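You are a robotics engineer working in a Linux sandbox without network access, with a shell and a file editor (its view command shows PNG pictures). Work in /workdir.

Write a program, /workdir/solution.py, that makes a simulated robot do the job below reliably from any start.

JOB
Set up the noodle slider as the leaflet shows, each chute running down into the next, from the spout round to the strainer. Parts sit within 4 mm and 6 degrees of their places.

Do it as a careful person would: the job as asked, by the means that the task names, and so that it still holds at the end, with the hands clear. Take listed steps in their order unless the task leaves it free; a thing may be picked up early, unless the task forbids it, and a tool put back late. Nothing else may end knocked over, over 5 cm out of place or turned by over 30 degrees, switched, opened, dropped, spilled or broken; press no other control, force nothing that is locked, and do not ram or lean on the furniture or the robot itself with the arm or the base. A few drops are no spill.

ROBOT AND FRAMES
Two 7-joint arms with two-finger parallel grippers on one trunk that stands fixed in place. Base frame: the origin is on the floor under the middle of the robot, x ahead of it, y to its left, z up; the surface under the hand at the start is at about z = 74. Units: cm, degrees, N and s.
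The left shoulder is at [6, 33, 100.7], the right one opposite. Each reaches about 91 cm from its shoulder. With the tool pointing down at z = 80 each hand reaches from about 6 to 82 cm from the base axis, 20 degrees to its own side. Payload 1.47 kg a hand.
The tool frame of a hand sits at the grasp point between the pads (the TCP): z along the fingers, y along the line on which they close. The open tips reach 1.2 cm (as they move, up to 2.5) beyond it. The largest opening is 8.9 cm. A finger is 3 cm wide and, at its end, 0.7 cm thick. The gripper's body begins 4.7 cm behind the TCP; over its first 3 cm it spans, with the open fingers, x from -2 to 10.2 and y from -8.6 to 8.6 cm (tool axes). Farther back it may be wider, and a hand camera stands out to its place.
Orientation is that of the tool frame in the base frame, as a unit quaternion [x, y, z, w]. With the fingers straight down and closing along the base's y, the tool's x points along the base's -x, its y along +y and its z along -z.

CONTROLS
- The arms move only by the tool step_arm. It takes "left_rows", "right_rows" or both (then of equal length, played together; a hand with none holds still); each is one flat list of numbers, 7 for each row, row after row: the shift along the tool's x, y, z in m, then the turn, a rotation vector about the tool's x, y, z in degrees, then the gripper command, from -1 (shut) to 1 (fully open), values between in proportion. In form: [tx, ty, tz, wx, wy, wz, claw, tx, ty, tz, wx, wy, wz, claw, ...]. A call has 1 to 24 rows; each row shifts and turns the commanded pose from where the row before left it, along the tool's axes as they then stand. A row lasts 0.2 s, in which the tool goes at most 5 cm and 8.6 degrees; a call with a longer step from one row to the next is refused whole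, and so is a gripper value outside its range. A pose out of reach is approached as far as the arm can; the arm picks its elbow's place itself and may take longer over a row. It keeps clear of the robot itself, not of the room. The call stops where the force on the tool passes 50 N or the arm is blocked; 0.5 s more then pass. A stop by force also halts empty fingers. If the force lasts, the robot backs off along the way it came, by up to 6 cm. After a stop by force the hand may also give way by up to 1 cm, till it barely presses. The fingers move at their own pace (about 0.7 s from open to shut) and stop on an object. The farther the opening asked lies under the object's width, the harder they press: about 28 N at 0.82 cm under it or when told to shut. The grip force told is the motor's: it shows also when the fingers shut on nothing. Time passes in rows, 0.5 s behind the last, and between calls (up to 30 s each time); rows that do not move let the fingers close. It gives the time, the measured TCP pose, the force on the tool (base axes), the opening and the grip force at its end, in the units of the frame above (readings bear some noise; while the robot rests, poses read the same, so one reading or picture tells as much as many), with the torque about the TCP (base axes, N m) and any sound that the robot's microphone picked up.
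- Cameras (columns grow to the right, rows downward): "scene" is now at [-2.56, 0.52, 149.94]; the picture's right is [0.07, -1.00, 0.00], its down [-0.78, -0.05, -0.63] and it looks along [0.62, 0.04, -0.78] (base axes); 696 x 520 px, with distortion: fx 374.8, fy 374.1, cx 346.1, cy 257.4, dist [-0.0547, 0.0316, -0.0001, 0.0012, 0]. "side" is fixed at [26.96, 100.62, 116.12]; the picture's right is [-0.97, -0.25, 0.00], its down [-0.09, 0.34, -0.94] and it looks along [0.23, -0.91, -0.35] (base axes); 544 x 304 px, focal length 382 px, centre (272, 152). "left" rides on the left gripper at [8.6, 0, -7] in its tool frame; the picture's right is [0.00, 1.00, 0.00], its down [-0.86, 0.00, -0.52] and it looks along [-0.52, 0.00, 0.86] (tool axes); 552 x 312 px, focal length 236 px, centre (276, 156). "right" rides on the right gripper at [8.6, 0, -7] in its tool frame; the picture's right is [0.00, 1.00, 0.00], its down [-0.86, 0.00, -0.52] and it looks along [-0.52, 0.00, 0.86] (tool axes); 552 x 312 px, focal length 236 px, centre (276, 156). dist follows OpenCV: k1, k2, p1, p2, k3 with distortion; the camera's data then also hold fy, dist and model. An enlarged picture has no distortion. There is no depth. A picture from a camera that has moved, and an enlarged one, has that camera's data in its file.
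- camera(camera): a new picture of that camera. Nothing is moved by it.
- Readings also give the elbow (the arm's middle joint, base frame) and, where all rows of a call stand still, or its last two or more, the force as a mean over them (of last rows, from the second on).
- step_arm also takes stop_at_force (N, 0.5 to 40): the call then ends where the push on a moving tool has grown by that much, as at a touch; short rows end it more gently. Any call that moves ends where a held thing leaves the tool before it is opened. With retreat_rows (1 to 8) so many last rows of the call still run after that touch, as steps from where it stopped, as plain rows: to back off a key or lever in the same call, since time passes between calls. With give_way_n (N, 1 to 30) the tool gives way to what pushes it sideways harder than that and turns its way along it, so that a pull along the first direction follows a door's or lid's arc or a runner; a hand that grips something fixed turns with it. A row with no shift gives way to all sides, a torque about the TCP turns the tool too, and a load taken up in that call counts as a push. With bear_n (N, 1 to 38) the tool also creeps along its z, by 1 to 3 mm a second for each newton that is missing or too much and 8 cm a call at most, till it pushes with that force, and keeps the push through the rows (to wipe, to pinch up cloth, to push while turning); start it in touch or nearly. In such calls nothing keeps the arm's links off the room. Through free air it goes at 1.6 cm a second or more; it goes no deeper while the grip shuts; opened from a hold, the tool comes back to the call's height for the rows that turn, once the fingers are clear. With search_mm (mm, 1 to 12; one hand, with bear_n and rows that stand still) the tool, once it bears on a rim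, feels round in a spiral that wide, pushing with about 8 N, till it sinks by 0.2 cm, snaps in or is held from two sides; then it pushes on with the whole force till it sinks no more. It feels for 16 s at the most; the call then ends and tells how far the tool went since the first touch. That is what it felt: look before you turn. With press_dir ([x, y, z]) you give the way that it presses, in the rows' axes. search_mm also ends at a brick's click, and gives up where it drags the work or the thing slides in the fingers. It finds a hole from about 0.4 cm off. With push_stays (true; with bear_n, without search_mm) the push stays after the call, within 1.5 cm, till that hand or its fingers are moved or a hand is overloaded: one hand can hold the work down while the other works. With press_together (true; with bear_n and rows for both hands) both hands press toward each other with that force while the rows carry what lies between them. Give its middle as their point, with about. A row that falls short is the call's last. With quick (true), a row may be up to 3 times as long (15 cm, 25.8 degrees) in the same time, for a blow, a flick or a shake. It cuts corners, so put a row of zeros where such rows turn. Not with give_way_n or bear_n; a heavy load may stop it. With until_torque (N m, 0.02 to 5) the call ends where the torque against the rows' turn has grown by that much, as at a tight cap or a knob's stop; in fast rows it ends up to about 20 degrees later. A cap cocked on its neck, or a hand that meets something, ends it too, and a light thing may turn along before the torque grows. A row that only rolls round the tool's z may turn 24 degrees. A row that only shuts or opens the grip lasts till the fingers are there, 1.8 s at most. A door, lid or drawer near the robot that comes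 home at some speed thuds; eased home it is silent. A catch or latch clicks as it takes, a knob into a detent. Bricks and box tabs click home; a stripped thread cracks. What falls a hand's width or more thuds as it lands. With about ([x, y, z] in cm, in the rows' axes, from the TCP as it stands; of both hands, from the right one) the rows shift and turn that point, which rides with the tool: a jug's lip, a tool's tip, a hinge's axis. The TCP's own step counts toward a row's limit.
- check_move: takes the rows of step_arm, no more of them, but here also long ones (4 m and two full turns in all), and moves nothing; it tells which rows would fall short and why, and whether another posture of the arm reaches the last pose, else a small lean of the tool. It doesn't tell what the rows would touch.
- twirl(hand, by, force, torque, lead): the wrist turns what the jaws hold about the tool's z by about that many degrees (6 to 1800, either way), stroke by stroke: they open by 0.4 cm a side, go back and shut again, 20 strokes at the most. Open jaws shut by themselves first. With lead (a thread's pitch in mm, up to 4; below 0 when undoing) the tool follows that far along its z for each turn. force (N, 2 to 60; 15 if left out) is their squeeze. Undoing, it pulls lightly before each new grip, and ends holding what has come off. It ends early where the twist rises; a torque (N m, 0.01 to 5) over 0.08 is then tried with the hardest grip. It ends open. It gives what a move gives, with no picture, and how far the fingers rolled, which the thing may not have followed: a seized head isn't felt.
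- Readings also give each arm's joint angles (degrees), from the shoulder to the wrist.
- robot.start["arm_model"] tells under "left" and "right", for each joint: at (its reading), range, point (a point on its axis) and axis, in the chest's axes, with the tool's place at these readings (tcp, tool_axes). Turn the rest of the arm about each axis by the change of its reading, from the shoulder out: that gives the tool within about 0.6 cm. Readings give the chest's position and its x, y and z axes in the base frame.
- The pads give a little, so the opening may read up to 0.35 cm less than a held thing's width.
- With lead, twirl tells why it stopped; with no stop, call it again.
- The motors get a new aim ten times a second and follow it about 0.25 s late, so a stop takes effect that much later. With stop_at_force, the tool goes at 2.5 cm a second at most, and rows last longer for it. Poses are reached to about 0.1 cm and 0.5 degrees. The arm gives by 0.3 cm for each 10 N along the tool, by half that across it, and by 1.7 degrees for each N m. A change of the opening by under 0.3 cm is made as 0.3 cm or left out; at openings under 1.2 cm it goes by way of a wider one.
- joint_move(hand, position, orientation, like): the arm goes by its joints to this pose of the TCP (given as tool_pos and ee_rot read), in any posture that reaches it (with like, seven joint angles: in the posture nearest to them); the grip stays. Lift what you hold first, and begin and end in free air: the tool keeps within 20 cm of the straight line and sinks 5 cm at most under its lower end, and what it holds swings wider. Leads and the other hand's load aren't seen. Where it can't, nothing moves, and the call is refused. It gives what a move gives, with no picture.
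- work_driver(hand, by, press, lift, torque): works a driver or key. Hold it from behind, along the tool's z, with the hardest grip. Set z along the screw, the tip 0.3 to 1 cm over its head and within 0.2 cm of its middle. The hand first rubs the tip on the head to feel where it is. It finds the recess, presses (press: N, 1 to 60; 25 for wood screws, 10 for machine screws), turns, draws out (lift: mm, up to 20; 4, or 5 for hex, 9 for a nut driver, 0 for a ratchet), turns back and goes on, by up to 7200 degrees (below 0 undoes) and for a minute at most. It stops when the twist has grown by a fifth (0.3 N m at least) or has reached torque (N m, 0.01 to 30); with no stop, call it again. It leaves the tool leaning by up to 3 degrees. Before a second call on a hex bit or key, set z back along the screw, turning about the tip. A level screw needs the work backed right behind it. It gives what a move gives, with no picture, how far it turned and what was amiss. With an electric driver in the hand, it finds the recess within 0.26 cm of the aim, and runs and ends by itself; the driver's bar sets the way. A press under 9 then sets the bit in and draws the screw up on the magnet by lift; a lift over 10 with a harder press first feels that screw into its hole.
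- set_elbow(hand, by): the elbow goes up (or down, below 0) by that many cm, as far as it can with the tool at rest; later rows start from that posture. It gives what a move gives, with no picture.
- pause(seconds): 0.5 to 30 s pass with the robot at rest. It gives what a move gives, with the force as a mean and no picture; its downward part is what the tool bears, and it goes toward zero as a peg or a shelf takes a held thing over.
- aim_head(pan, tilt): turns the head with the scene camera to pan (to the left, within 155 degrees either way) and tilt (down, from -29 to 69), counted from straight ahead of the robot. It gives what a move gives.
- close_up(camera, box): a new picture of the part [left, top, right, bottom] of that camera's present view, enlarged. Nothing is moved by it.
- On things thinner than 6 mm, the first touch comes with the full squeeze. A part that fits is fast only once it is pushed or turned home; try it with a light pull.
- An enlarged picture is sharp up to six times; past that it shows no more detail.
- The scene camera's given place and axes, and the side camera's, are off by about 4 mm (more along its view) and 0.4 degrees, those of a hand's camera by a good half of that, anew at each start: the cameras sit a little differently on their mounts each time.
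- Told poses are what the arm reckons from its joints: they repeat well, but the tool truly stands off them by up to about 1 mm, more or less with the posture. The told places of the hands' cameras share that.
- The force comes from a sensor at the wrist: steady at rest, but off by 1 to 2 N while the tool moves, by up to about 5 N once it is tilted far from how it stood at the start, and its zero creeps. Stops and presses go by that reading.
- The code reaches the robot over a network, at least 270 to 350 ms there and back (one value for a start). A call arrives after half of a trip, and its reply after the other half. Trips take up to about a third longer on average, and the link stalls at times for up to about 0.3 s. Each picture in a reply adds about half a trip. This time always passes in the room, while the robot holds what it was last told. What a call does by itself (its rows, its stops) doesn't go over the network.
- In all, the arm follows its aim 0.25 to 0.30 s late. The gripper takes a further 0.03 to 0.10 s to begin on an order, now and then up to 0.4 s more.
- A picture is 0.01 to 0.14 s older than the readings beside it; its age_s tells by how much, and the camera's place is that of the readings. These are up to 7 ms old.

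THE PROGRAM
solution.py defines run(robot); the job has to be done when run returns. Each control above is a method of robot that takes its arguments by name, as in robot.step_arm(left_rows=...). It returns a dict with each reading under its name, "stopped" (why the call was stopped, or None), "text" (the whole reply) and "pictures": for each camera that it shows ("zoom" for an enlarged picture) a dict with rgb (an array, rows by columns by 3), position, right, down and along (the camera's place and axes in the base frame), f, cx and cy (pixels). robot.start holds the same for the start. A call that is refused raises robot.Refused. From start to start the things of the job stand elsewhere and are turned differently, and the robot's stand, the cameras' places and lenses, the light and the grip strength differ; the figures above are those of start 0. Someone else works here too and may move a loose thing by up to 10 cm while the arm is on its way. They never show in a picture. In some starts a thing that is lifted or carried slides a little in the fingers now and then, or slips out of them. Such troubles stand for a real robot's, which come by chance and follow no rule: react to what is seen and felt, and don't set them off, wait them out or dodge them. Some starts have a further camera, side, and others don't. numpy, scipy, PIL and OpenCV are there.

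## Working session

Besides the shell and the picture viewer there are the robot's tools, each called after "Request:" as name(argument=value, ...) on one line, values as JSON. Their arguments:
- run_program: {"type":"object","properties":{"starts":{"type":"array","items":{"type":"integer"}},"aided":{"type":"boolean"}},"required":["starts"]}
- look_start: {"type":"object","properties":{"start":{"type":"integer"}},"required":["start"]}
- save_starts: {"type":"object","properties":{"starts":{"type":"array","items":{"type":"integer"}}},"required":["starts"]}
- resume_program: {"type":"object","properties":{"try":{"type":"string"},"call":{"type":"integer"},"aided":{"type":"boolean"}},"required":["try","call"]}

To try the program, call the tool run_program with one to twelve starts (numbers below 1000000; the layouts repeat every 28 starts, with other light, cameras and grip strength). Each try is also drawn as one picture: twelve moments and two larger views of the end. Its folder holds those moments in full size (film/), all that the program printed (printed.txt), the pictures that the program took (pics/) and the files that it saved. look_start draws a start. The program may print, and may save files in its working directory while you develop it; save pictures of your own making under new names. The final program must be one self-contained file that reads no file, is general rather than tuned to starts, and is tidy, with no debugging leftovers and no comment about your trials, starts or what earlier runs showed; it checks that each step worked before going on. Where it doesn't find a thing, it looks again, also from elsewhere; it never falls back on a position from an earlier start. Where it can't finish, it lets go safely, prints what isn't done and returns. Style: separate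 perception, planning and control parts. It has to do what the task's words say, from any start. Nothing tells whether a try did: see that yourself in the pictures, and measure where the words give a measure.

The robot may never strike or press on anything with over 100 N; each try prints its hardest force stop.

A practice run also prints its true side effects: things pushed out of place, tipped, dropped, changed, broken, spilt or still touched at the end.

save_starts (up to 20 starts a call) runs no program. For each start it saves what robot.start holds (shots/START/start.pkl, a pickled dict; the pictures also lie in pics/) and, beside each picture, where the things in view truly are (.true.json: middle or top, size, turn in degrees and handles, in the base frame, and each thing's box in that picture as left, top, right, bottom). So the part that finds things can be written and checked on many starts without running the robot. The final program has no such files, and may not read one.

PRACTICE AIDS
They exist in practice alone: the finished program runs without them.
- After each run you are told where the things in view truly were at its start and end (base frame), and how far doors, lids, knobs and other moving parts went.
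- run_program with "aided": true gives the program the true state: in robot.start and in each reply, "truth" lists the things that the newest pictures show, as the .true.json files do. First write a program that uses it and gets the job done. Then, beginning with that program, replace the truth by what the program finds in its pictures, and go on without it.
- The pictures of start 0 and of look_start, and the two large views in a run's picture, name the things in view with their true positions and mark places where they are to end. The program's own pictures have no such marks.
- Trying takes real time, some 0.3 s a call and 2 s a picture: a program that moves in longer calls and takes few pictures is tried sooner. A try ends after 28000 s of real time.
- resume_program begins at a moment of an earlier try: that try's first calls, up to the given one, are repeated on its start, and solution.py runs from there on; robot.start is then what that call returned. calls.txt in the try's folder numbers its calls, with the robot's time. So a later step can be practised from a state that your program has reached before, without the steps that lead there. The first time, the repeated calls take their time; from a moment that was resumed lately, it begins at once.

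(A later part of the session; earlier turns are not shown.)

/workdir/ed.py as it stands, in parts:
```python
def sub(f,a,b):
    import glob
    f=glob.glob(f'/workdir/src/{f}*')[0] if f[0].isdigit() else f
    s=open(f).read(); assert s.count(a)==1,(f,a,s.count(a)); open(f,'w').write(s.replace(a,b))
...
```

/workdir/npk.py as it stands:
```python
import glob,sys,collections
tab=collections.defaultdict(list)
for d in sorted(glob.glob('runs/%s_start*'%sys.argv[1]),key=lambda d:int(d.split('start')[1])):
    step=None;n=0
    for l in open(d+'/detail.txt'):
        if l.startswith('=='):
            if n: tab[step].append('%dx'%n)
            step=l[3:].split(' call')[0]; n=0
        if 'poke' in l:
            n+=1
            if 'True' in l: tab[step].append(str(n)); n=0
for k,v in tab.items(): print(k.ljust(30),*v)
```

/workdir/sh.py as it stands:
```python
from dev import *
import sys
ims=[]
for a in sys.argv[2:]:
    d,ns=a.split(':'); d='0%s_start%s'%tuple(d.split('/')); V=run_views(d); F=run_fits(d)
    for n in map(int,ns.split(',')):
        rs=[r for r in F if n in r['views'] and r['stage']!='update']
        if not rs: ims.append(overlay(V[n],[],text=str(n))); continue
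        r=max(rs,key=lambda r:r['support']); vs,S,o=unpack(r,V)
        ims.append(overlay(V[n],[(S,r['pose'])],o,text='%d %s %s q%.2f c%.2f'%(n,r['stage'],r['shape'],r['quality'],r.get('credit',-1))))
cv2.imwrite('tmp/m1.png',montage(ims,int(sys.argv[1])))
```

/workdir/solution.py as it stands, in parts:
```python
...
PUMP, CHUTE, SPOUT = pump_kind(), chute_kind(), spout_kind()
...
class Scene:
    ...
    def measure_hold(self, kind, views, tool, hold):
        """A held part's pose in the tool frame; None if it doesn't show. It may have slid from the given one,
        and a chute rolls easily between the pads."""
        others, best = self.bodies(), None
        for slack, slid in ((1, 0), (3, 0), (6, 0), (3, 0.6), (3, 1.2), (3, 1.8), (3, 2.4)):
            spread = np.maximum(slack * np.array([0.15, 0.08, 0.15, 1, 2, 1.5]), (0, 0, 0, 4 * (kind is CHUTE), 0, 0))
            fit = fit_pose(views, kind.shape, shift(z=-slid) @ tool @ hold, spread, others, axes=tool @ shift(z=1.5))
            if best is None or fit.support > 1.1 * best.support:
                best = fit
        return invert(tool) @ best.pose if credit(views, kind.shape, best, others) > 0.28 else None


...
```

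```bash
cd /workdir; python npk.py 040; for s in 62 92; do awk '/^== strainer/,/^== pump/' runs/040_start$s/detail.txt | cut -c1-180; done
```

```text
dipping cup                    1 1 1 1 1 2 1 1 1 1 1 1
strainer                       2 1 1 1 1 1 1 1 2 1 1 1 1 1 1 8 1
pump                           4 4 1 4 1 7 1 6 2 1 3 4
shortest pillar                1 1 1 1 1 1 1 1 1 20 2 1
tallest pillar                 1 1 1 1 1 1 1 1 1 1 1 1
tall pillar                    1 1 1 1 1 1 1 1 1 1 1 1
short pillar                   1 1 1 1 1 1 7 1 1 1 1 1
chute on the shortest pillar   1 1 1 1 1 1 1 1 1 3 1 1
chute on the short pillar      1 1 1 1 1 1 3 1 1 1 1 1
chute on the tall pillar       1 1 1 1 1 1 1 4 1 1 1 1
chute on the tallest pillar    1 1 1 3 1 1 3 1 3 1 4 1
riser pipe                     1 1 1 1 1 1 20 1 1 1 1 1
spout                          1 1 1 1 1 1 1 1 1 1 1 1
== strainer call 82 t 183.0
   seat v [31, 32] q 0.90 f 0.88 s 0.49 c -1.00 d[-0.06  0.01 -0.08] r[ 0.1 -0.1 -0.3]
   measure v [33] q 0.99 f 0.97 s 0.52 c 0.99 d[-0.01 -0.01  0.06] r[-0.3 -0.2 -0.1]
   plan right cost 0.2 gap 1.80 w 5.50 slant 12 set by right J [ 67  43  -1  75  12  56 -63] model J7 -62 elbow off 0
   measure v [34] q 0.97 f 0.93 s 0.44 c 0.97 d[ 0.03 -0.02 -0.07] r[-0.  -0.1  0.2]
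   opening 0.00 -> 5.53 F [0.1, 0.2, 0.1] call 94
   set in at [38.91  3.16 76.03] call 95
   hold v [35] q 0.83 f 0.66 s 0.38 c 0.83 d[ 0.05 -0.11 -0.07] r[-0.2 -0.   0.1]
   hold v [36] q 0.60 f 0.48 s 0.23 c 0.60 d[ 0.   -0.   -0.01] r[-0.   0.   0.5]
   poke False 0.53 aim [0. 0.] touch [-1.56  1.6 ] <1.7 [-0.    0.04 -0.01] a0.2 0.0 2.6 5.0 -0.1
   hold v [37] q 0.34 f 0.22 s 0.18 c 0.34 d[-0.13  0.09  0.02] r[ 1.7  2.5 -0.1]
   poke True 0.00 aim [ 0.03 -0.03] touch [0.51 1.37] <1.6 [ 0.03 -0.02 -0.08] a0.3 0.1 0.0 0.2 5.1 8.7 12.9 4.8
   hold v [38] q 0.37 f 0.21 s 0.19 c 0.37 d[-0.15  0.11  0.02] r[2.  2.8 0.3]
   hold v [39] q 0.36 f 0.25 s 0.19 c 0.36 d[ 0.1  -0.08 -0.02] r[-1.5 -1.9  0. ]
   poke True 0.00 aim [ 0.03 -0.03] touch [0.26 1.82] <1.5 [ 0.03 -0.02  0.06] a0.2 -0.1 0.5 0.9 3.9 6.2 10.9 2.9
   hold v [40] q 0.37 f 0.24 s 0.19 c 0.37 d[-0.17  0.13  0.04] r[2.2 2.9 0.5]
   hold v [41] q 0.38 f 0.21 s 0.19 c 0.38 d[ 0.13 -0.1  -0.05] r[-1.6 -2.   0.1]
   poke True 0.00 aim [ 0.03 -0.03] touch [1.49 2.68] <1.3 [-0.    0.03 -0.01] a0.2 0.3 0.4 0.8 4.6 8.5 13.8 3.1
   hold v [42] q 0.32 f 0.16 s 0.20 c 0.32 d[-0.    0.06  0.06] r[ 0.7 -0.4  0.5]
   opening 5.87 -> 5.83 F [2.1, -0.1, 0.4] call 148
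   left at J [ 49   9  -5 122  11  49 -98] model J7 -97 elbow off 0
   measure v [43] q 0.72 f 0.45 s 0.26 c 0.72 d[0.06 0.14 0.21] r[ 3.1 -2.3  0.1]
   SITS False [-0.    0.05  0.21] [ 3.1 -2.3  0.1]
   !! call 150 the strainer doesn't sit right
   opening 6.83 -> 6.84 F [-0.2, -0.1, 0.0] call 151
   survey v 44 lost ['strainer'] changed []
   traces of strainer [[39.6, 3.1, 77.9], [39.1, 4.0, 77.9], [39.8, 2.2, 78.4]]
   SITS True [ 0.04 -0.06  0.19] [ 0.6 -0.7  0.1]
   locate v [52, 53, 54] ('strainer', 39.0, 3.1, 77.8, -90, 1)
     last fit v [52, 53, 54] q 0.72 f 0.65 s 0.26 c 0.70 d[ 0.06 -0.05  0.19] r[ 0.6 -0.7  0.1]
== pump call 175 t 362.4
== strainer call 81 t 182.6
   seat v [31, 32] q 0.83 f 0.73 s 0.39 c -1.00 d[ 0.   -0.01 -0.04] r[-0.  0.  0.]
   measure v [33] q 0.98 f 0.96 s 0.40 c 0.98 d[-0.12  0.   -0.  ] r[-0.5  0.5 -0.5]
   plan left cost 0.0 gap 1.80 w 5.50 slant 1 set by left J [-18  39  -5  80   4  62  19] model J7 21 elbow off 1
   measure v [34] q 0.94 f 0.87 s 0.39 c 0.94 d[-0.02  0.   -0.05] r[-0.1  0.1 -0.4]
   opening 0.00 -> 5.4 F [0.0, 0.3, 0.2] call 94
   set in at [44.04  8.05 75.93] call 95
   hold v [35] q 0.86 f 0.70 s 0.37 c 0.86 d[ 0.05 -0.03  0.03] r[ 0.   0.1 -0.2]
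   hold v [36] q 0.52 f 0.24 s 0.22 c 0.47 d[-0.01 -0.05 -0.07] r[-0.1 -0.2 -0.6]
   poke True 0.00 aim [0. 0.] touch [ 0.78 -0.46] <1.3 [0.01 0.01 0.02] a0.1 0.0 0.0 0.0 3.9 8.3 13.4 1.3
   hold v [37] q 0.37 f 0.22 s 0.18 c 0.37 d[0.15 0.14 0.1 ] r[ 1.8 -2.4  0. ]
   opening 6.00 -> 6.0 F [-0.8, 0.7, -0.7] call 111
   left at J [ 22   4  12 128  -1  48  80] model J7 79 elbow off 0
   measure v [38] q 0.52 f 0.38 s 0.16 c 0.52 d[0.12 0.04 0.25] r[ 0.6 -3.5  0.6]
   SITS False [0.03 0.02 0.24] [ 0.6 -3.5  0.6]
   !! call 113 the strainer doesn't sit right
   opening 7.05 -> 7.05 F [-0.1, 0.2, 0.1] call 114
   survey v 39 lost ['strainer'] changed []
   traces of strainer [[44.5, 8.1, 78.2], [45.0, 9.2, 77.8]]
   SITS True [-0.    0.06  0.28] [ 0.4 -2.1  0. ]
   locate v [47, 48, 49] ('strainer', 44.0, 8.1, 77.8, -90, 2)
     last fit v [47, 48, 49] q 0.60 f 0.50 s 0.18 c 0.60 d[0.06 0.07 0.28] r[ 0.4 -2.1  0. ]
== pump call 137 t 303.0
```

```bash
cd /workdir && awk '/^== riser/,/^== spout/' runs/040_start89/detail.txt | cut -c1-180;  awk '/^== pump/,/^== shortest/' runs/040_start93/detail.txt | cut -c1-180
```

```text
== riser pipe call 633 t 1149.7
   seat v [201, 202] q 0.79 f 0.72 s 0.38 c -1.00 d[ 0.22  0.04 -0.1 ] r[ 0.   0.1 -0.1]
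   measure v [203, 204] q 0.97 f 0.78 s 0.63 c 0.97 d[-0.18  0.06  0.04] r[0.2 0.2 1.1]
   plan left cost 0.0 gap 1.80 w 1.90 slant 0 set by left J [  10   25  -28   79   12   78 -100] model J7 -93 elbow off 4
   measure v [205, 206] q 0.92 f 0.74 s 0.37 c 0.85 d[ 0.02  0.01 -0.07] r[-0.1 -0.  -0. ]
   opening 0.00 -> 1.88 F [0.1, 0.3, -0.5] call 647
   set in at [43.92 10.52 78.61] call 648
   hold v [207, 208] q 0.74 f 0.38 s 0.32 c 0.74 d[0.03 0.01 0.13] r[ 0.2 -0.1  0.2]
   stop at call 651 stopped in row 12 (left hand): the held thing left the tool; the commanded pose is now the measured one
   !! call 651 the riser pipe slipped out of the fingers
   opening 1.00 -> 1.0 F [0.2, 0.4, -0.7] call 652
   survey v 209 lost ['riser pipe'] changed []
   traces of riser pipe [[42.8, 26.3, 76.9], [42.0, 25.8, 76.8]]
   locate v [217, 218, 219] ('riser pip', 42.9, 26.3, 74.8, 120, 90)
     last fit v [217, 218, 219] q 0.99 f 0.97 s 0.82 c 0.99 d[ 0.  0. -0.] r[ 0.1  0.  -0. ]
== riser pipe call 675 t 1233.8
   seat v [220, 221] q 0.87 f 0.77 s 0.50 c -1.00 d[-0.11 -0.01  0.12] r[ 0.1  0.1 -0. ]
   measure v [222, 223] q 0.99 f 0.95 s 0.64 c 0.99 d[0.02 0.   0.17] r[-0.5 -0.7 -0. ]
   plan left cost 2.1 gap 0.46 w 1.90 slant 3 set by right J [  4   1   5 138  -4  42  41] model J7 41 elbow off 0
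   measure v [224, 225] q 1.00 f 0.99 s 0.64 c 1.00 d[-0.03  0.01 -0.1 ] r[-0.   0.3  0.1]
   opening 0.00 -> 1.88 F [0.4, 0.3, -0.2] call 692
   HANDOVER call 693
   hold v [226, 227] q 1.00 f 0.99 s 0.65 c 1.00 d[ 0.01 -0.    0.01] r[-0.1  0.1 -0.2]
   meeting [55. 32. 89.] cost 3.4 slants 45 45 lean 0
   hold v [228, 229] q 0.91 f 0.85 s 0.42 c 0.91 d[0.01 0.04 0.01] r[ 0.8 -0.2  0. ]
   measure v [230, 231] q 0.99 f 0.95 s 0.67 c 0.99 d[-0.08 -0.13  0.25] r[-0.6  1.  -0.1]
   plan right cost 0.0 gap 1.80 w 1.90 slant 45 set by right J [ 12  38  39  83  18  38 -25] model J7 -40 elbow off 7
   measure v [232, 233] q 0.91 f 0.88 s 0.37 c 0.91 d[ 0.01  0.04 -0.04] r[ 0.1  0.1 -0.3]
   opening 0.00 -> 1.88 F [-2.7, -0.6, 3.6] call 708
   opening 3.48 -> 3.44 F [-0.4, 1.5, -0.2] call 709
   left at J [-22  22  -6 101  41  84  48] model J7 49 elbow off 1
   set in at [43.81 10.51 78.73] call 713
   hold v [234, 235] q 0.87 f 0.84 s 0.39 c 0.87 d[ 0.12  0.11 -0.04] r[-0.  -0.1  0.3]
   hold v [236, 237] q 0.79 f 0.75 s 0.33 c 0.79 d[ 0.04 -0.01  0.  ] r[-0.  -0.1  0.2]
   poke False 1.54 aim [0. 0.] touch [-1.11 -0.56] <3.2 [-0.04  0.03 -0.05] a0.3 1.8 1.9 6.4 9.3 11.8 1.8
   hold v [238, 239] q 0.74 f 0.70 s 0.33 c 0.74 d[-0.04 -0.08  0.01] r[-0.3  0.1  0. ]
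   poke False 1.50 aim [-0.04  0.  ] touch [-0.67  0.69] <3.3 [-0.05  0.   -0.01] a0.2 1.8 2.7 7.2 9.9 1.8
   poke False 1.53 aim [0.09 0.  ] touch [-0.1  -0.68] <3.3 [-0.02 -0.04  0.02] a0.2 2.0 2.3 5.1 9.4 12.2 1.6
   poke False 1.56 aim [-0.04 -0.09] touch [-0.19  0.54] <3.3 [ 0.02 -0.03 -0.01] a0.2 2.0 2.7 5.5 9.8 12.4 1.8
   poke False 1.53 aim [0.   0.13] touch [-0.5  -0.41] <3.3 [0.   0.07 0.02] a0.2 2.2 2.7 7.0 9.5 12.1 1.9
   poke False 1.53 aim [ 0.09 -0.09] touch [ 0.28 -0.95] <3.3 [ 0.01  0.01 -0.02] a0.2 2.1 2.6 5.7 9.9 12.2 1.6
   poke False 1.57 aim [-0.13  0.04] touch [-0.39 -0.13] <3.3 [ 0.04 -0.04 -0.04] a0.2 2.0 3.2 7.0 10.0 13.7 1.6
   hold v [240, 241] q 0.71 f 0.63 s 0.31 c 0.71 d[-0.05 -0.86  0.04] r[-2.9  0.2  0.2]
   HOLD MOVED d[-0.86 -0.05 -0.05] r[ 0.2 -2.9 -0.2]
   poke False 1.58 aim [0. 0.] touch [-2.06  0.08] <3.4 [-0.04  0.01 -0.05] a0.2 2.0 4.6 7.7 11.8 1.8
   poke False 1.57 aim [-0.04  0.  ] touch [-0.97 -0.08] <3.4 [ 0.02  0.07 -0.01] a0.2 2.0 2.1 7.1 9.6 13.8 2.1
   poke False 1.54 aim [0.09 0.  ] touch [-0.61 -0.48] <3.4 [ 0.05 -0.05  0.02] a0.3 2.2 2.7 7.2 9.8 12.3 2.1
   poke False 1.53 aim [-0.04 -0.09] touch [ 0.16 -0.43] <3.4 [-0.03 -0.01 -0.04] a0.2 2.2 4.0 7.8 10.6 2.3
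   poke False 1.52 aim [0.   0.13] touch [-0.53  0.15] <3.4 [0.   0.02 0.01] a0.2 2.3 3.7 7.6 10.7 2.3
   poke False 1.59 aim [ 0.09 -0.09] touch [-0.63 -1.23] <3.4 [ 0.03  0.   -0.01] a0.2 2.3 3.3 7.4 9.3 14.0 2.5
   hold v [242, 243] q 0.75 f 0.69 s 0.35 c 0.75 d[ 0.02 -0.37  0.02] r[-1.3 -0.1 -0. ]
   poke False 1.58 aim [0. 0.] touch [-0.66 -1.13] <4.1 [-0.01 -0.04 -0.04] a0.1 2.4 5.1 8.2 12.2 2.3
   poke False 1.53 aim [-0.04  0.  ] touch [-0.86 -0.45] <4.1 [-0.03  0.02 -0.06] a0.2 2.4 3.6 7.4 11.5 2.2
   poke False 1.58 aim [0.09 0.  ] touch [-0.19 -0.55] <4.1 [ 0.05  0.01 -0.  ] a0.2 2.5 3.6 7.2 10.2 14.1 2.3
   poke False 1.54 aim [-0.04 -0.09] touch [-0.28 -0.05] <4.1 [-0.07  0.04  0.01] a0.2 2.2 4.5 7.9 10.7 2.1
   poke False 1.53 aim [0.   0.13] touch [0.18 0.21] <4.1 [ 0.02 -0.06  0.06] a0.2 2.2 3.2 5.9 10.3 2.2
   poke False 1.60 aim [ 0.09 -0.09] touch [-1.71  0.02] <4.1 [ 0.02 -0.03  0.04] a0.2 2.3 3.8 7.7 10.3 14.2 2.3
   hold v [244, 245] q 0.71 f 0.65 s 0.31 c 0.71 d[-0.02 -0.56  0.02] r[-1.9  0.1  0.1]
   HOLD MOVED d[-0.56  0.02 -0.07] r[-0.1 -1.9 -0.1]
   poke True 0.00 aim [0.13 0.09] touch [-0.38 -1.18] <3.9 [0.04 0.02 0.03] a0.2 2.6 2.6 2.5 2.6 2.4 2.7 2.8 5.9 8.7 12.5 14.6 9.0
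   hold v [246, 247] q 0.81 f 0.78 s 0.44 c 0.81 d[-0.02 -0.2  -0.01] r[-0.7  0.1  0.1]
   opening 3.48 -> 3.44 F [-1.8, -1.4, 3.1] call 885
   left at J [ 20  14  30  90  -3  72 -39] model J7 -44 elbow off 3
   measure v [248, 249] q 0.95 f 0.91 s 0.62 c 0.95 d[ 0.05 -0.02  0.19] r[-0.1  0.1 -0.1]
   SITS True [ 0.08 -0.    0.19] [-0.1  0.1 -0.1]
   survey v 250 lost [] changed []
== spout call 896 t 1621.2
== pump call 143 t 297.8
   seat v [45, 46] q 0.71 f 0.55 s 0.33 c -1.00 d[0.02 0.   0.04] r[-0.1 -0.1  0.1]
   measure v [47] q 0.99 f 0.97 s 0.50 c 0.99 d[-0.18  0.01 -0.09] r[-0.1 -0.2 -0.3]
   plan left cost 0.0 gap 1.80 w 4.40 slant 0 set by left J [ 36   5  13 131  -1  44  64] model J7 63 elbow off 1
   measure v [48] q 0.99 f 0.99 s 0.63 c 0.99 d[-0.    0.01  0.04] r[0.2 0.2 0. ]
   opening 0.00 -> 4.4 F [0.5, 0.1, -0.1] call 154
   set in at [48.97 10.61 75.9 ] call 155
   hold v [49] q 0.99 f 0.98 s 0.61 c 0.99 d[-0.04 -0.02  0.05] r[-0.2  0.1 -0.2]
   hold v [50] q 0.98 f 0.94 s 0.57 c 0.98 d[ 0.01  0.01 -0.01] r[ 0.1 -0.4  0.2]
   poke True 0.00 aim [0. 0.] touch [ 2.69 -1.33] <0.8 [-0.03 -0.02  0.  ] a0.3 -1.2 -0.7 -1.0 -1.0 -0.8 3.7 7.8 13.3 2.6
   hold v [51] q 0.86 f 0.77 s 0.45 c 0.86 d[-0.    0.01  0.  ] r[ 0.1 -0.  -0.1]
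   opening 6.00 -> 5.96 F [0.8, -0.2, 0.1] call 176
   left at J [ 22  10   5 121  -1  50  29] model J7 28 elbow off 0
   measure v [52] q 0.95 f 0.92 s 0.39 c 0.95 d[ 0.03  0.02 -0.08] r[-0.8 -0.2  0.4]
   SITS True [ 0.02  0.05 -0.08] [-0.8 -0.2  0.4]
   survey v 53 lost [] changed []
== shortest pillar call 185 t 372.9
```

```bash
cd /workdir && awk '/^== shortest/,/^== tallest/' runs/040_start93/detail.txt | cut -c1-180; ls runs/040_start92 | grep -v '^v' ; ls runs/040_start92/film | head -40; python sh.py 3 40/92:36,37,38,47,48,49 
```

```text
== shortest pillar call 185 t 372.9
   seat v [57, 58] q 0.80 f 0.37 s 0.42 c -1.00 d[0.05 0.05 0.01] r[ 0.  -0.1 -0.1]
   measure v [59] q 0.93 f 0.91 s 0.48 c 0.93 d[-0.06  0.01 -0.05] r[ 0.2 -0.1 -1.4]
   plan left cost 1.2 gap 1.16 w 2.20 slant 12 set by left J [ 21  22   0 107 -16  52 -79] model J7 -79 elbow off 0
   measure v [60] q 0.71 f 0.62 s 0.22 c 0.71 d[ 0.01  0.07 -0.02] r[-0.2  0.1  0. ]
   opening 0.00 -> 2.21 F [0.8, -0.2, 0.1] call 197
   set in at [49.04 -5.43 74.58] call 198
   hold v [61] q 0.57 f 0.39 s 0.20 c 0.57 d[ 0.03 -0.1   0.1 ] r[ 0.6 -0.2 -0.3]
   hold v [62] q 0.47 f 0.37 s 0.17 c 0.47 d[ 0.05 -0.06  0.03] r[-0.4  0.   3.4]
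   poke False 1.46 aim [0. 0.] touch [0.16 0.13] <1.5 [-0.02 -0.02 -0.01] a0.3 0.1 2.7 7.7 6.1 11.4 0.0
   hold v [63] q 0.41 f 0.30 s 0.13 c 0.41 d[-0.01  0.04 -0.02] r[-0.  -0.1  1.9]
   poke False 1.55 aim [0.   0.04] touch [-0.11  0.33] <1.6 [0.02 0.03 0.05] a0.3 0.0 0.8 5.5 8.4 -0.1
   poke False 1.39 aim [ 0.   -0.09] touch [-0.71 -0.22] <1.6 [-0.05  0.01  0.02] a0.3 -0.1 0.0 2.3 7.5 11.2 -0.3
   poke False 1.39 aim [0.09 0.04] touch [ 0.22 -0.4 ] <1.6 [ 0.06 -0.02 -0.03] a0.1 -0.1 0.9 4.5 6.9 10.4 -0.4
   poke False 1.37 aim [-0.13  0.  ] touch [0.09 0.04] <1.6 [-0.04 -0.03 -0.05] a0.1 -0.2 2.6 5.9 6.3 9.9 -0.2
   poke False 1.34 aim [ 0.09 -0.09] touch [ 0.01 -0.31] <1.6 [ 0.03 -0.07  0.09] a0.1 0.0 -0.2 2.3 6.1 9.7 -0.2
   poke False 1.59 aim [-0.04  0.13] touch [-0.16  0.39] <1.6 [0.03 0.06 0.02] a0.1 -0.2 2.5 5.6 10.4 -0.4
   hold v [64] q 0.42 f 0.30 s 0.13 c 0.42 d[-0.01  0.02  0.01] r[ 0.3 -0.   1.1]
   poke False 1.43 aim [0. 0.] touch [ 0.14 -0.24] <1.1 [ 0.01  0.04 -0.01] a0.3 -0.1 -0.1 2.5 7.3 11.0 -0.2
   poke False 1.42 aim [0.   0.04] touch [-0.25 -0.32] <1.1 [-0.01 -0.01  0.03] a0.3 -0.1 0.2 2.6 6.4 10.0 0.0
   poke False 1.47 aim [ 0.   -0.09] touch [ 0.57 -0.62] <1.1 [-0.03 -0.08 -0.02] a0.3 0.0 0.1 4.3 8.0 13.4 0.0
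   poke False 1.41 aim [0.09 0.04] touch [ 0.36 -0.34] <1.1 [-0.05  0.03  0.02] a0.3 -0.1 0.4 2.0 7.2 11.1 -0.2
   poke False 1.46 aim [-0.13  0.  ] touch [-0.26 -0.6 ] <1.1 [-0.03  0.01 -0.03] a0.3 0.0 2.3 5.9 6.1 12.1 -0.3
   poke False 1.41 aim [ 0.09 -0.09] touch [-0.27 -0.31] <1.1 [-0.02 -0.    0.11] a0.3 -0.1 -0.1 2.4 5.9 11.4 -0.3
   hold v [65] q 0.45 f 0.32 s 0.14 c 0.45 d[-0.02  0.01  0.03] r[ 0.5 -0.   1.6]
   poke False 1.42 aim [0. 0.] touch [ 0.07 -0.39] <1.4 [0.04 0.01 0.04] a0.3 -0.4 -0.2 2.0 5.1 10.8 -0.1
   poke False 1.41 aim [0.   0.04] touch [-0.13  0.24] <1.4 [-0.04  0.03  0.01] a0.2 -0.1 0.0 2.8 7.4 10.9 -0.1
   poke False 1.41 aim [ 0.   -0.09] touch [ 0.21 -0.04] <1.4 [ 0.02  0.03 -0.  ] a0.2 0.1 -0.1 2.6 8.1 11.5 -0.2
   poke False 1.42 aim [0.09 0.04] touch [ 0.21 -0.22] <1.4 [ 0.01  0.02 -0.  ] a0.5 -0.1 0.2 2.7 7.1 10.6 -0.2
   poke False 1.38 aim [-0.13  0.  ] touch [ 0.28 -0.09] <1.4 [-0.05 -0.   -0.  ] a0.3 0.0 2.7 5.7 6.1 10.2 -0.3
   poke False 1.44 aim [ 0.09 -0.09] touch [ 0.59 -0.11] <1.4 [ 0.01  0.   -0.05] a0.2 -0.2 -0.2 3.7 7.1 12.4 -0.2
   hold v [66] q 0.44 f 0.33 s 0.14 c 0.44 d[-0.    0.02 -0.01] r[-0.1  0.   0.5]
   poke True 0.00 aim [-0.09 -0.13] touch [0.35 0.45] <1.4 [-0.02  0.02 -0.03] a0.2 -0.4 -0.2 0.4 0.4 0.5 0.2 0.1 5.7 8.5 12.0 5.1
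   hold v [67] q 0.39 f 0.27 s 0.13 c 0.39 d[-0.04 -0.01  0.02] r[ 0.4  0.3 -0.1]
   opening 3.76 -> 3.75 F [0.9, 0.1, 0.0] call 380
   left at J [ 42  34   6  87 -13  67 -46] model J7 -48 elbow off 1
   measure v [68] q 0.64 f 0.56 s 0.27 c 0.64 d[ 0.02 -0.06  0.06] r[0.4 0.  0.5]
   SITS True [ 0.02 -0.08  0.06] [0.4 0.  0.5]
   survey v 69 lost [] changed []
== tallest pillar call 390 t 744.1
calls.txt
detail.txt
film
film.png
log.pkl
pics
printed.txt
solution.py
00_0s.png
01_50s.png
02_98s.png
03_151s.png
04_219s.png
05_309s.png
06_483s.png
07_664s.png
08_864s.png
09_1012s.png
10_1183s.png
11_1333s.png
```

View /workdir/tmp/m1.png

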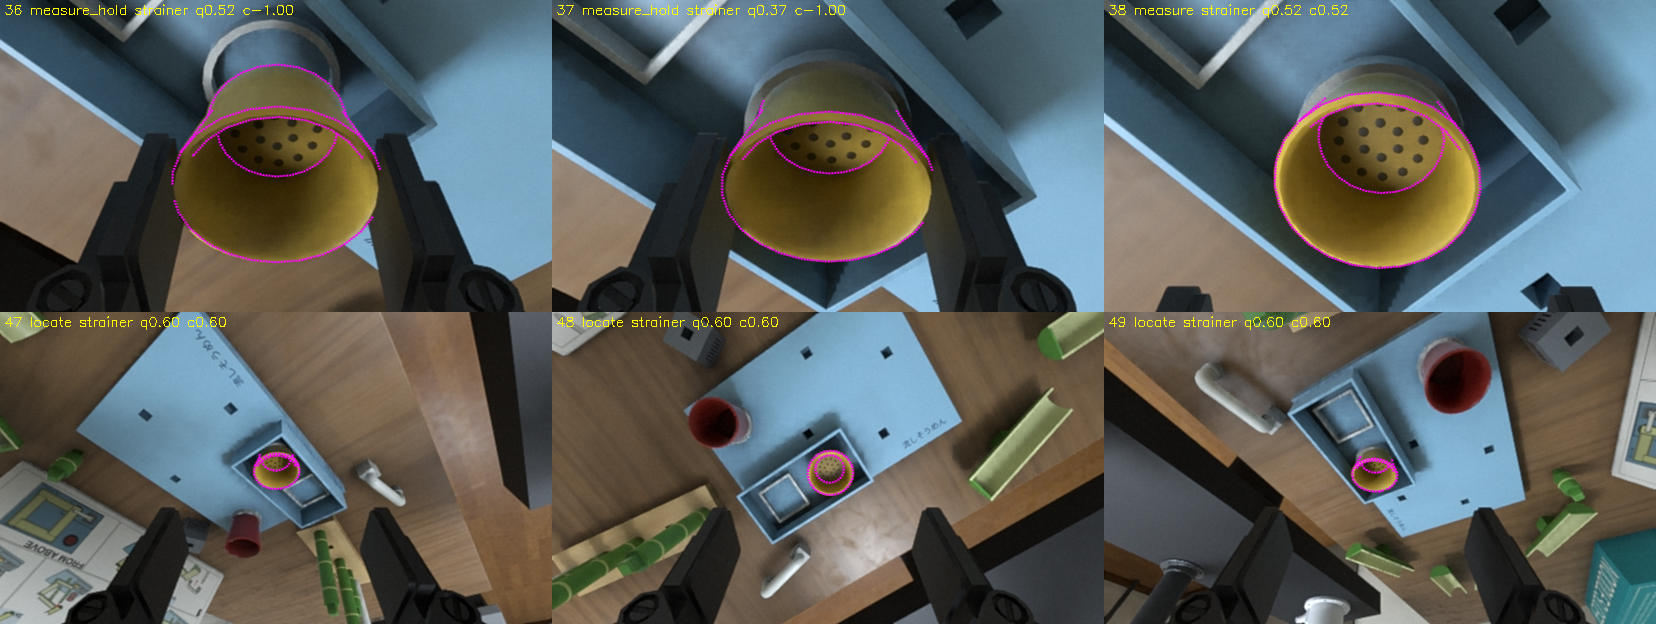

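```bash
cd /workdir && python - <<'E'
from ed import *
sub('38','''            spread = np.maximum(slack * np.array([0.15, 0.08, 0.15, 1, 2, 1.5]), (0, 0, 0, 4 * (kind is CHUTE), 0, 0))
''','''            roll = max(slack, 4) if kind is CHUTE else slack
            spread = (0.15 * slack, 0.08 * slack, 0.15 * slack, roll, 2 * slack, 1.5 * slack)
''')
E
./build.sh && ./py tmp/lint.py; cat src/10_geometry.py; sed -n 1,95p src/20_models.py; grep -n -i -E "debug|trial|start [0-9]|open\(|pickle|truth" solution.py; cp solution.py final_041.py; md5sum solution.py
```

```text
2268 solution.py
once: ['run']
triple blanks []
single blank before top-level []
long Counter({120: 35}) 2269


# ------------------------------------------------------------------ geometry

X, Y, Z = np.eye(3)


def unit(v):
    v = np.asarray(v, float)
    return v / np.maximum(np.linalg.norm(v, axis=-1, keepdims=True), 1e-12)


def make_pose(position=(0, 0, 0), rotation=None):
    pose = np.eye(4)
    pose[:3, 3] = position
    if rotation is not None:
        pose[:3, :3] = rotation
    return pose


def shift(x=0.0, y=0.0, z=0.0):
    return make_pose((x, y, z))


def turn(axis, degrees=1.0):
    """The pose that turns by the rotation vector axis * degrees."""
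    return make_pose(rotation=cv2.Rodrigues(np.radians(degrees) * np.asarray(axis, float))[0])


def pointing(start, end):
    """A pose at the one point with its z towards the other."""
    return make_pose(start, Rotation.align_vectors([np.subtract(end, start)], [Z])[0].as_matrix())


def invert(pose):
    return make_pose(-pose[:3, :3].T @ pose[:3, 3], pose[:3, :3].T)


def apply(pose, points):
    return np.asarray(points, float) @ pose[:3, :3].T + pose[:3, 3]


def rotation_vector(pose):
    return np.degrees(Rotation.from_matrix(pose[:3, :3]).as_rotvec())


def angle_between(a, b):
    cosine = (np.sum(a[:3, :3] * b[:3, :3]) - 1) / 2
    return np.degrees(np.arccos(np.clip(cosine, -1, 1)))


def distance_between(a, b):
    return np.linalg.norm(a[:3, 3] - b[:3, 3])


def heading(vector):
    return np.degrees(np.arctan2(vector[1], vector[0]))


def tilt_of(pose):
    return np.degrees(np.arccos(np.clip(pose[2, 2], -1, 1)))


def wrap(degrees, period=360.0):
    return (degrees + period / 2) % period - period / 2


def nudged(pose, change, pivot=(0, 0, 0)):
    """The pose shifted by change[:3] and turned by change[3:] about its own point pivot."""
    centre = apply(pose, pivot)
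    return shift(*(centre + change[:3])) @ turn(change[3:]) @ shift(*-centre) @ pose


class Shape:
    """A triangle mesh with a colour on each face, made of closed pieces."""

    def __init__(self, pieces):
        corners, faces, colours, self.hulls = [], [], [], []
        for piece_corners, piece_faces, piece_colours in pieces:
            faces.append(piece_faces + sum(map(len, corners)))
            corners.append(piece_corners)
            colours += piece_colours
            self.hulls.append(piece_corners)
        self.corners, self.faces = np.vstack(corners), np.vstack(faces)
        self.colours = np.array(colours)
        a, b, c = self.corners[self.faces].transpose(1, 0, 2)
        self.normals = unit(np.cross(b - a, c - a))
        self.offsets = np.sum(self.normals * a, axis=1)
        self.low, self.high = self.corners.min(0), self.corners.max(0)
        self.centre = (self.low + self.high) / 2
        self.radius = np.linalg.norm(self.corners - self.centre, axis=1).max()
        self._find_edges()

    def _find_edges(self):
        owner = {(f[i], f[(i + 1) % 3]): k for k, f in enumerate(self.faces.tolist()) for i in range(3)}
        table = np.array([(a, b, k, owner[b, a]) for (a, b), k in owner.items() if a < b])
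        bend = np.sum(self.normals[table[:, 2]] * self.normals[table[:, 3]], axis=1)
        painted = self.colours[table[:, 2]] != self.colours[table[:, 3]]
        keep = (bend < 0.9995) | painted
        self.edges, self.edge_faces = table[keep, :2], table[keep, 2:]
        self.creases = ((bend < 0.75) | painted)[keep]

    @cached_property
    def cloud(self):
        """Points all over the surface, closer together on small shapes."""
        spacing = np.clip(self.radius / 22, 0.45, 1.5)
        points = []
        for triangle in self.corners[self.faces]:
            count = int(np.ptp(triangle, axis=0).max() / spacing * 1.5) + 1
            a, b = np.nonzero(np.add.outer(np.arange(count + 1), np.arange(count + 1)) <= count)
            points.append(np.column_stack([a, b, count - a - b]) / count @ triangle)
        points = np.vstack(points)
        points = points[np.argsort(-points[:, 2], kind="stable")]
        return points[np.unique(np.round(points / spacing), axis=0, return_index=True)[1]]

    @cached_property
    def samples(self):
        """A few points spread evenly over the surface, and the faces that they lie on."""
        triangles, random = self.corners[self.faces], np.random.default_rng(0)
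        areas = np.cumsum(np.linalg.norm(np.cross(*(triangles[:, 1:] - triangles[:, :1]).transpose(1, 0, 2)), axis=1))
        faces = np.searchsorted(areas, (np.arange(160) + 0.5) / 160 * areas[-1])
        return np.einsum("nk,nki->ni", random.dirichlet(np.ones(3), len(faces)), triangles[faces]), faces

    def bottom(self, pose):
        return apply(pose, self.corners)[:, 2].min()

    def turned(self, pose, rotation):
        """The pose with the shape turned about its own middle."""
        return pose @ shift(*self.centre) @ rotation @ shift(*-self.centre)

    @cached_property
    def boxes(self):
        return np.array([(hull.min(0), hull.max(0)) for hull in self.hulls])


def loft(rings, colours, closed=False):
    """A piece through a row of convex outlines; colours go by band and by side of the outline."""
    rings = np.asarray(rings, float)
    count, sides = rings.shape[:2]
    bands = count if closed else count - 1
    paint = np.broadcast_to(colours, (bands, sides))
    faces, face_colours = [], []
    for k, i in itertools.product(range(bands), range(sides)):
        here, there, j = k * sides, (k + 1) % count * sides, (i + 1) % sides
        faces += [(here + i, here + j, there + j), (here + i, there + j, there + i)]
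        face_colours += [paint[k, i]] * 2
    if not closed:
        last = (count - 1) * sides
        for i in range(1, sides - 1):
            faces += [(0, i + 1, i), (last, last + i, last + i + 1)]
            face_colours += [paint[0, 0], paint[-1, 0]]
    corners, faces = rings.reshape(-1, 3), np.array(faces)
    if np.linalg.det(corners[faces]).sum() < 0:
        faces = faces[:, ::-1]
    return corners, faces, face_colours


def circle(radius, z, sides=24):
    angles = np.arange(sides) * 2 * np.pi / sides
    return np.column_stack([radius * np.cos(angles), radius * np.sin(angles), np.full(sides, z)])


def rectangle(half_x, half_y, z):
    return np.array([[half_x, half_y, z], [-half_x, half_y, z], [-half_x, -half_y, z], [half_x, -half_y, z]])


def lathe(profile, colours, closed=False):
    return loft([circle(r, z) for r, z in profile], np.reshape(colours, (-1, 1)), closed)


def squared(profile, colours, closed=False):
    return loft([rectangle(h, h, z) for h, z in profile], np.reshape(colours, (-1, 1)), closed)


def block(low, high, colour):
    (x0, y0, z0), (x1, y1, z1) = low, high
    return loft([[(x1, y1, z), (x0, y1, z), (x0, y0, z), (x1, y0, z)] for z in (z0, z1)], colour)


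def moved(piece, pose):
    return apply(pose, piece[0]), piece[1], piece[2]


# --------------------------------------------------------------- part models

WOOD, BEECH, BLUE, GREEN, PALE, RED, YELLOW, GREY, WHITE, DARK, TEAL = range(11)

PEG_LENGTH = 1.3
PEG_HALF = 0.59
HOLE_HALF = 0.625
PLATE_TOP = 2.0
RIM_HEIGHT = 0.75
PILLAR_LENGTHS = (5.6, 10.1, 14.6, 19.1)
RISER_LENGTH = 20.6
PUMP_HEIGHT = 4.0
CHUTE_LEVEL = 3.86
CHUTE_SLOPE = np.degrees(np.arctan(1 / 8))

# Places on the base, in its own frame: x along its long side, the tank towards -x and -y.
CUP_SEAT = shift(-10.6, 5.65, PLATE_TOP)
STRAINER_SEAT = shift(-3.1, -6.35, PLATE_TOP)
PUMP_SEAT = shift(-10.6, -6.35, PLATE_TOP)
HOLDER_HOLES = [shift(x, 0, 2) for x in np.linspace(-10.8, 10.8, 5)]
PILLAR_HOLES = [shift(4.0, 0.65) @ turn(Z, 90 * k) @ shift(1.5, -7.0, PLATE_TOP) for k in range(4)]


def hole_mark(pose):
    return moved(squared([(HOLE_HALF, 0), (HOLE_HALF, 0.003)], DARK), pose)


def socket(half, height, colour):
    return squared([(HOLE_HALF, 1.4), (HOLE_HALF, 0), (half, 0), (half, height)], colour)


def base_shape():
    floor, top = PLATE_TOP, RIM_HEIGHT
    ring = lathe([(2.6, 0), (2.6, top), (2.3, top), (2.3, 0)], WHITE, closed=True)
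    frame = squared([(2.55, 0), (2.55, top), (2.25, top), (2.25, 0)], WHITE, closed=True)
    tank = loft([rectangle(7.8, 3.9, floor), rectangle(7.8, 3.9, 5.2), rectangle(7.5, 3.6, 5.2),
                 rectangle(7.5, 3.6, floor)], BLUE, closed=True)
    return Shape([block((-15, -10.65, 0), (15, 10.65, floor), BLUE), moved(tank, shift(-6.9, -6.35)),
                  moved(ring, CUP_SEAT), moved(ring, STRAINER_SEAT), moved(frame, PUMP_SEAT),
                  *map(hole_mark, PILLAR_HOLES)])


def rod_shape(length, radius, colour, nodes=0):
    """A round rod with a square peg on each end and, as a bamboo pillar, pale nodes."""
    profile, colours = [(radius, PEG_LENGTH)], []
    for k in range(nodes):
        z = PEG_LENGTH + (k + 0.5) * (length - 2 * PEG_LENGTH) / nodes
        profile += [(radius, z - 0.14), (radius + 0.05, z), (radius, z + 0.14)]
        colours += [colour, PALE, PALE]
    body = lathe(profile + [(radius, length - PEG_LENGTH)], colours + [colour])
    peg = [(PEG_HALF - 0.14, 0), (PEG_HALF, 0.24), (PEG_HALF, PEG_LENGTH)]
    return Shape([body, squared(peg, colour), squared([(h, length - z) for h, z in peg], colour)])


def chute_shape():
    """Its socket stands on the origin; the trough runs down towards +x and is closed at -x."""
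    end, inner, outer = 7.7, 1.8, 2.1

    def section(corners):
        return [[(x, r * np.cos(a), CHUTE_LEVEL - x / 8 - 0.975 * r * np.sin(a)) for x, r in corners]
                for a in np.linspace(0, np.pi, 15)]

    trough = loft(section([(-end, inner), (end, inner), (end, outer), (-end, outer)]), [PALE, GREEN, GREEN, GREEN])
    wall = loft(np.swapaxes(section([(-end, inner), (0.3 - end, inner)]), 0, 1), GREEN)
    return Shape([trough, wall, socket(1.19, 1.85, GREEN)])


def spout_shape():
    """Its socket stands on the origin and its nozzle at +x."""
    span, level = 7.6, 3.25
    quarter = np.linspace(0, 90, 5)
    rising = [shift(z=2.2)] + [shift(0.75, 0, level - 0.75) @ turn(Y, a) @ shift(-0.75) for a in quarter]
    falling = [shift(span - 1.1, 0, level - 1.1) @ turn(Y, 90 + a) @ shift(-1.1) for a in quarter]
    path = rising + falling + [shift(span, 0, 1.2) @ turn(Y, 180)]
    tube = loft([apply(pose, circle(0.71, 0, 16)) for pose in path], WHITE)
    nozzle = moved(lathe([(0.91, 0), (0.91, 1.2)], WHITE), shift(span))
    shape = Shape([tube, nozzle, socket(1.11, 2.2, WHITE)])
    shape.hulls[:1] = [tube[0][:6 * 16], tube[0][5 * 16:7 * 16], tube[0][6 * 16:]]
    return shape


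def bowl_shape(height, colour):
    """A cup or strainer: straight up to its waist, flaring from there to the rim, which is eased inside."""
    foot, waist, rim, wall = 2.24, 0.8, 2.8, 0.31
    eased = [(rim - wall + r, height - z) for r, z in ((0.02, 0), (0.005, 0.008), (-0.005, 0.024))]
    profile = [(foot, 0), (foot, waist), (rim, height), *eased, (foot - wall, waist), (foot - wall, 0.33)]
    return Shape([lathe(profile, colour)])


def pump_shape():
    return Shape([squared([(2.2, 0), (2.2, PUMP_HEIGHT), (HOLE_HALF, PUMP_HEIGHT), (HOLE_HALF, 2.6)], GREY)])


c6af258b05cbeb769c1630bb355e4f21  solution.py
```

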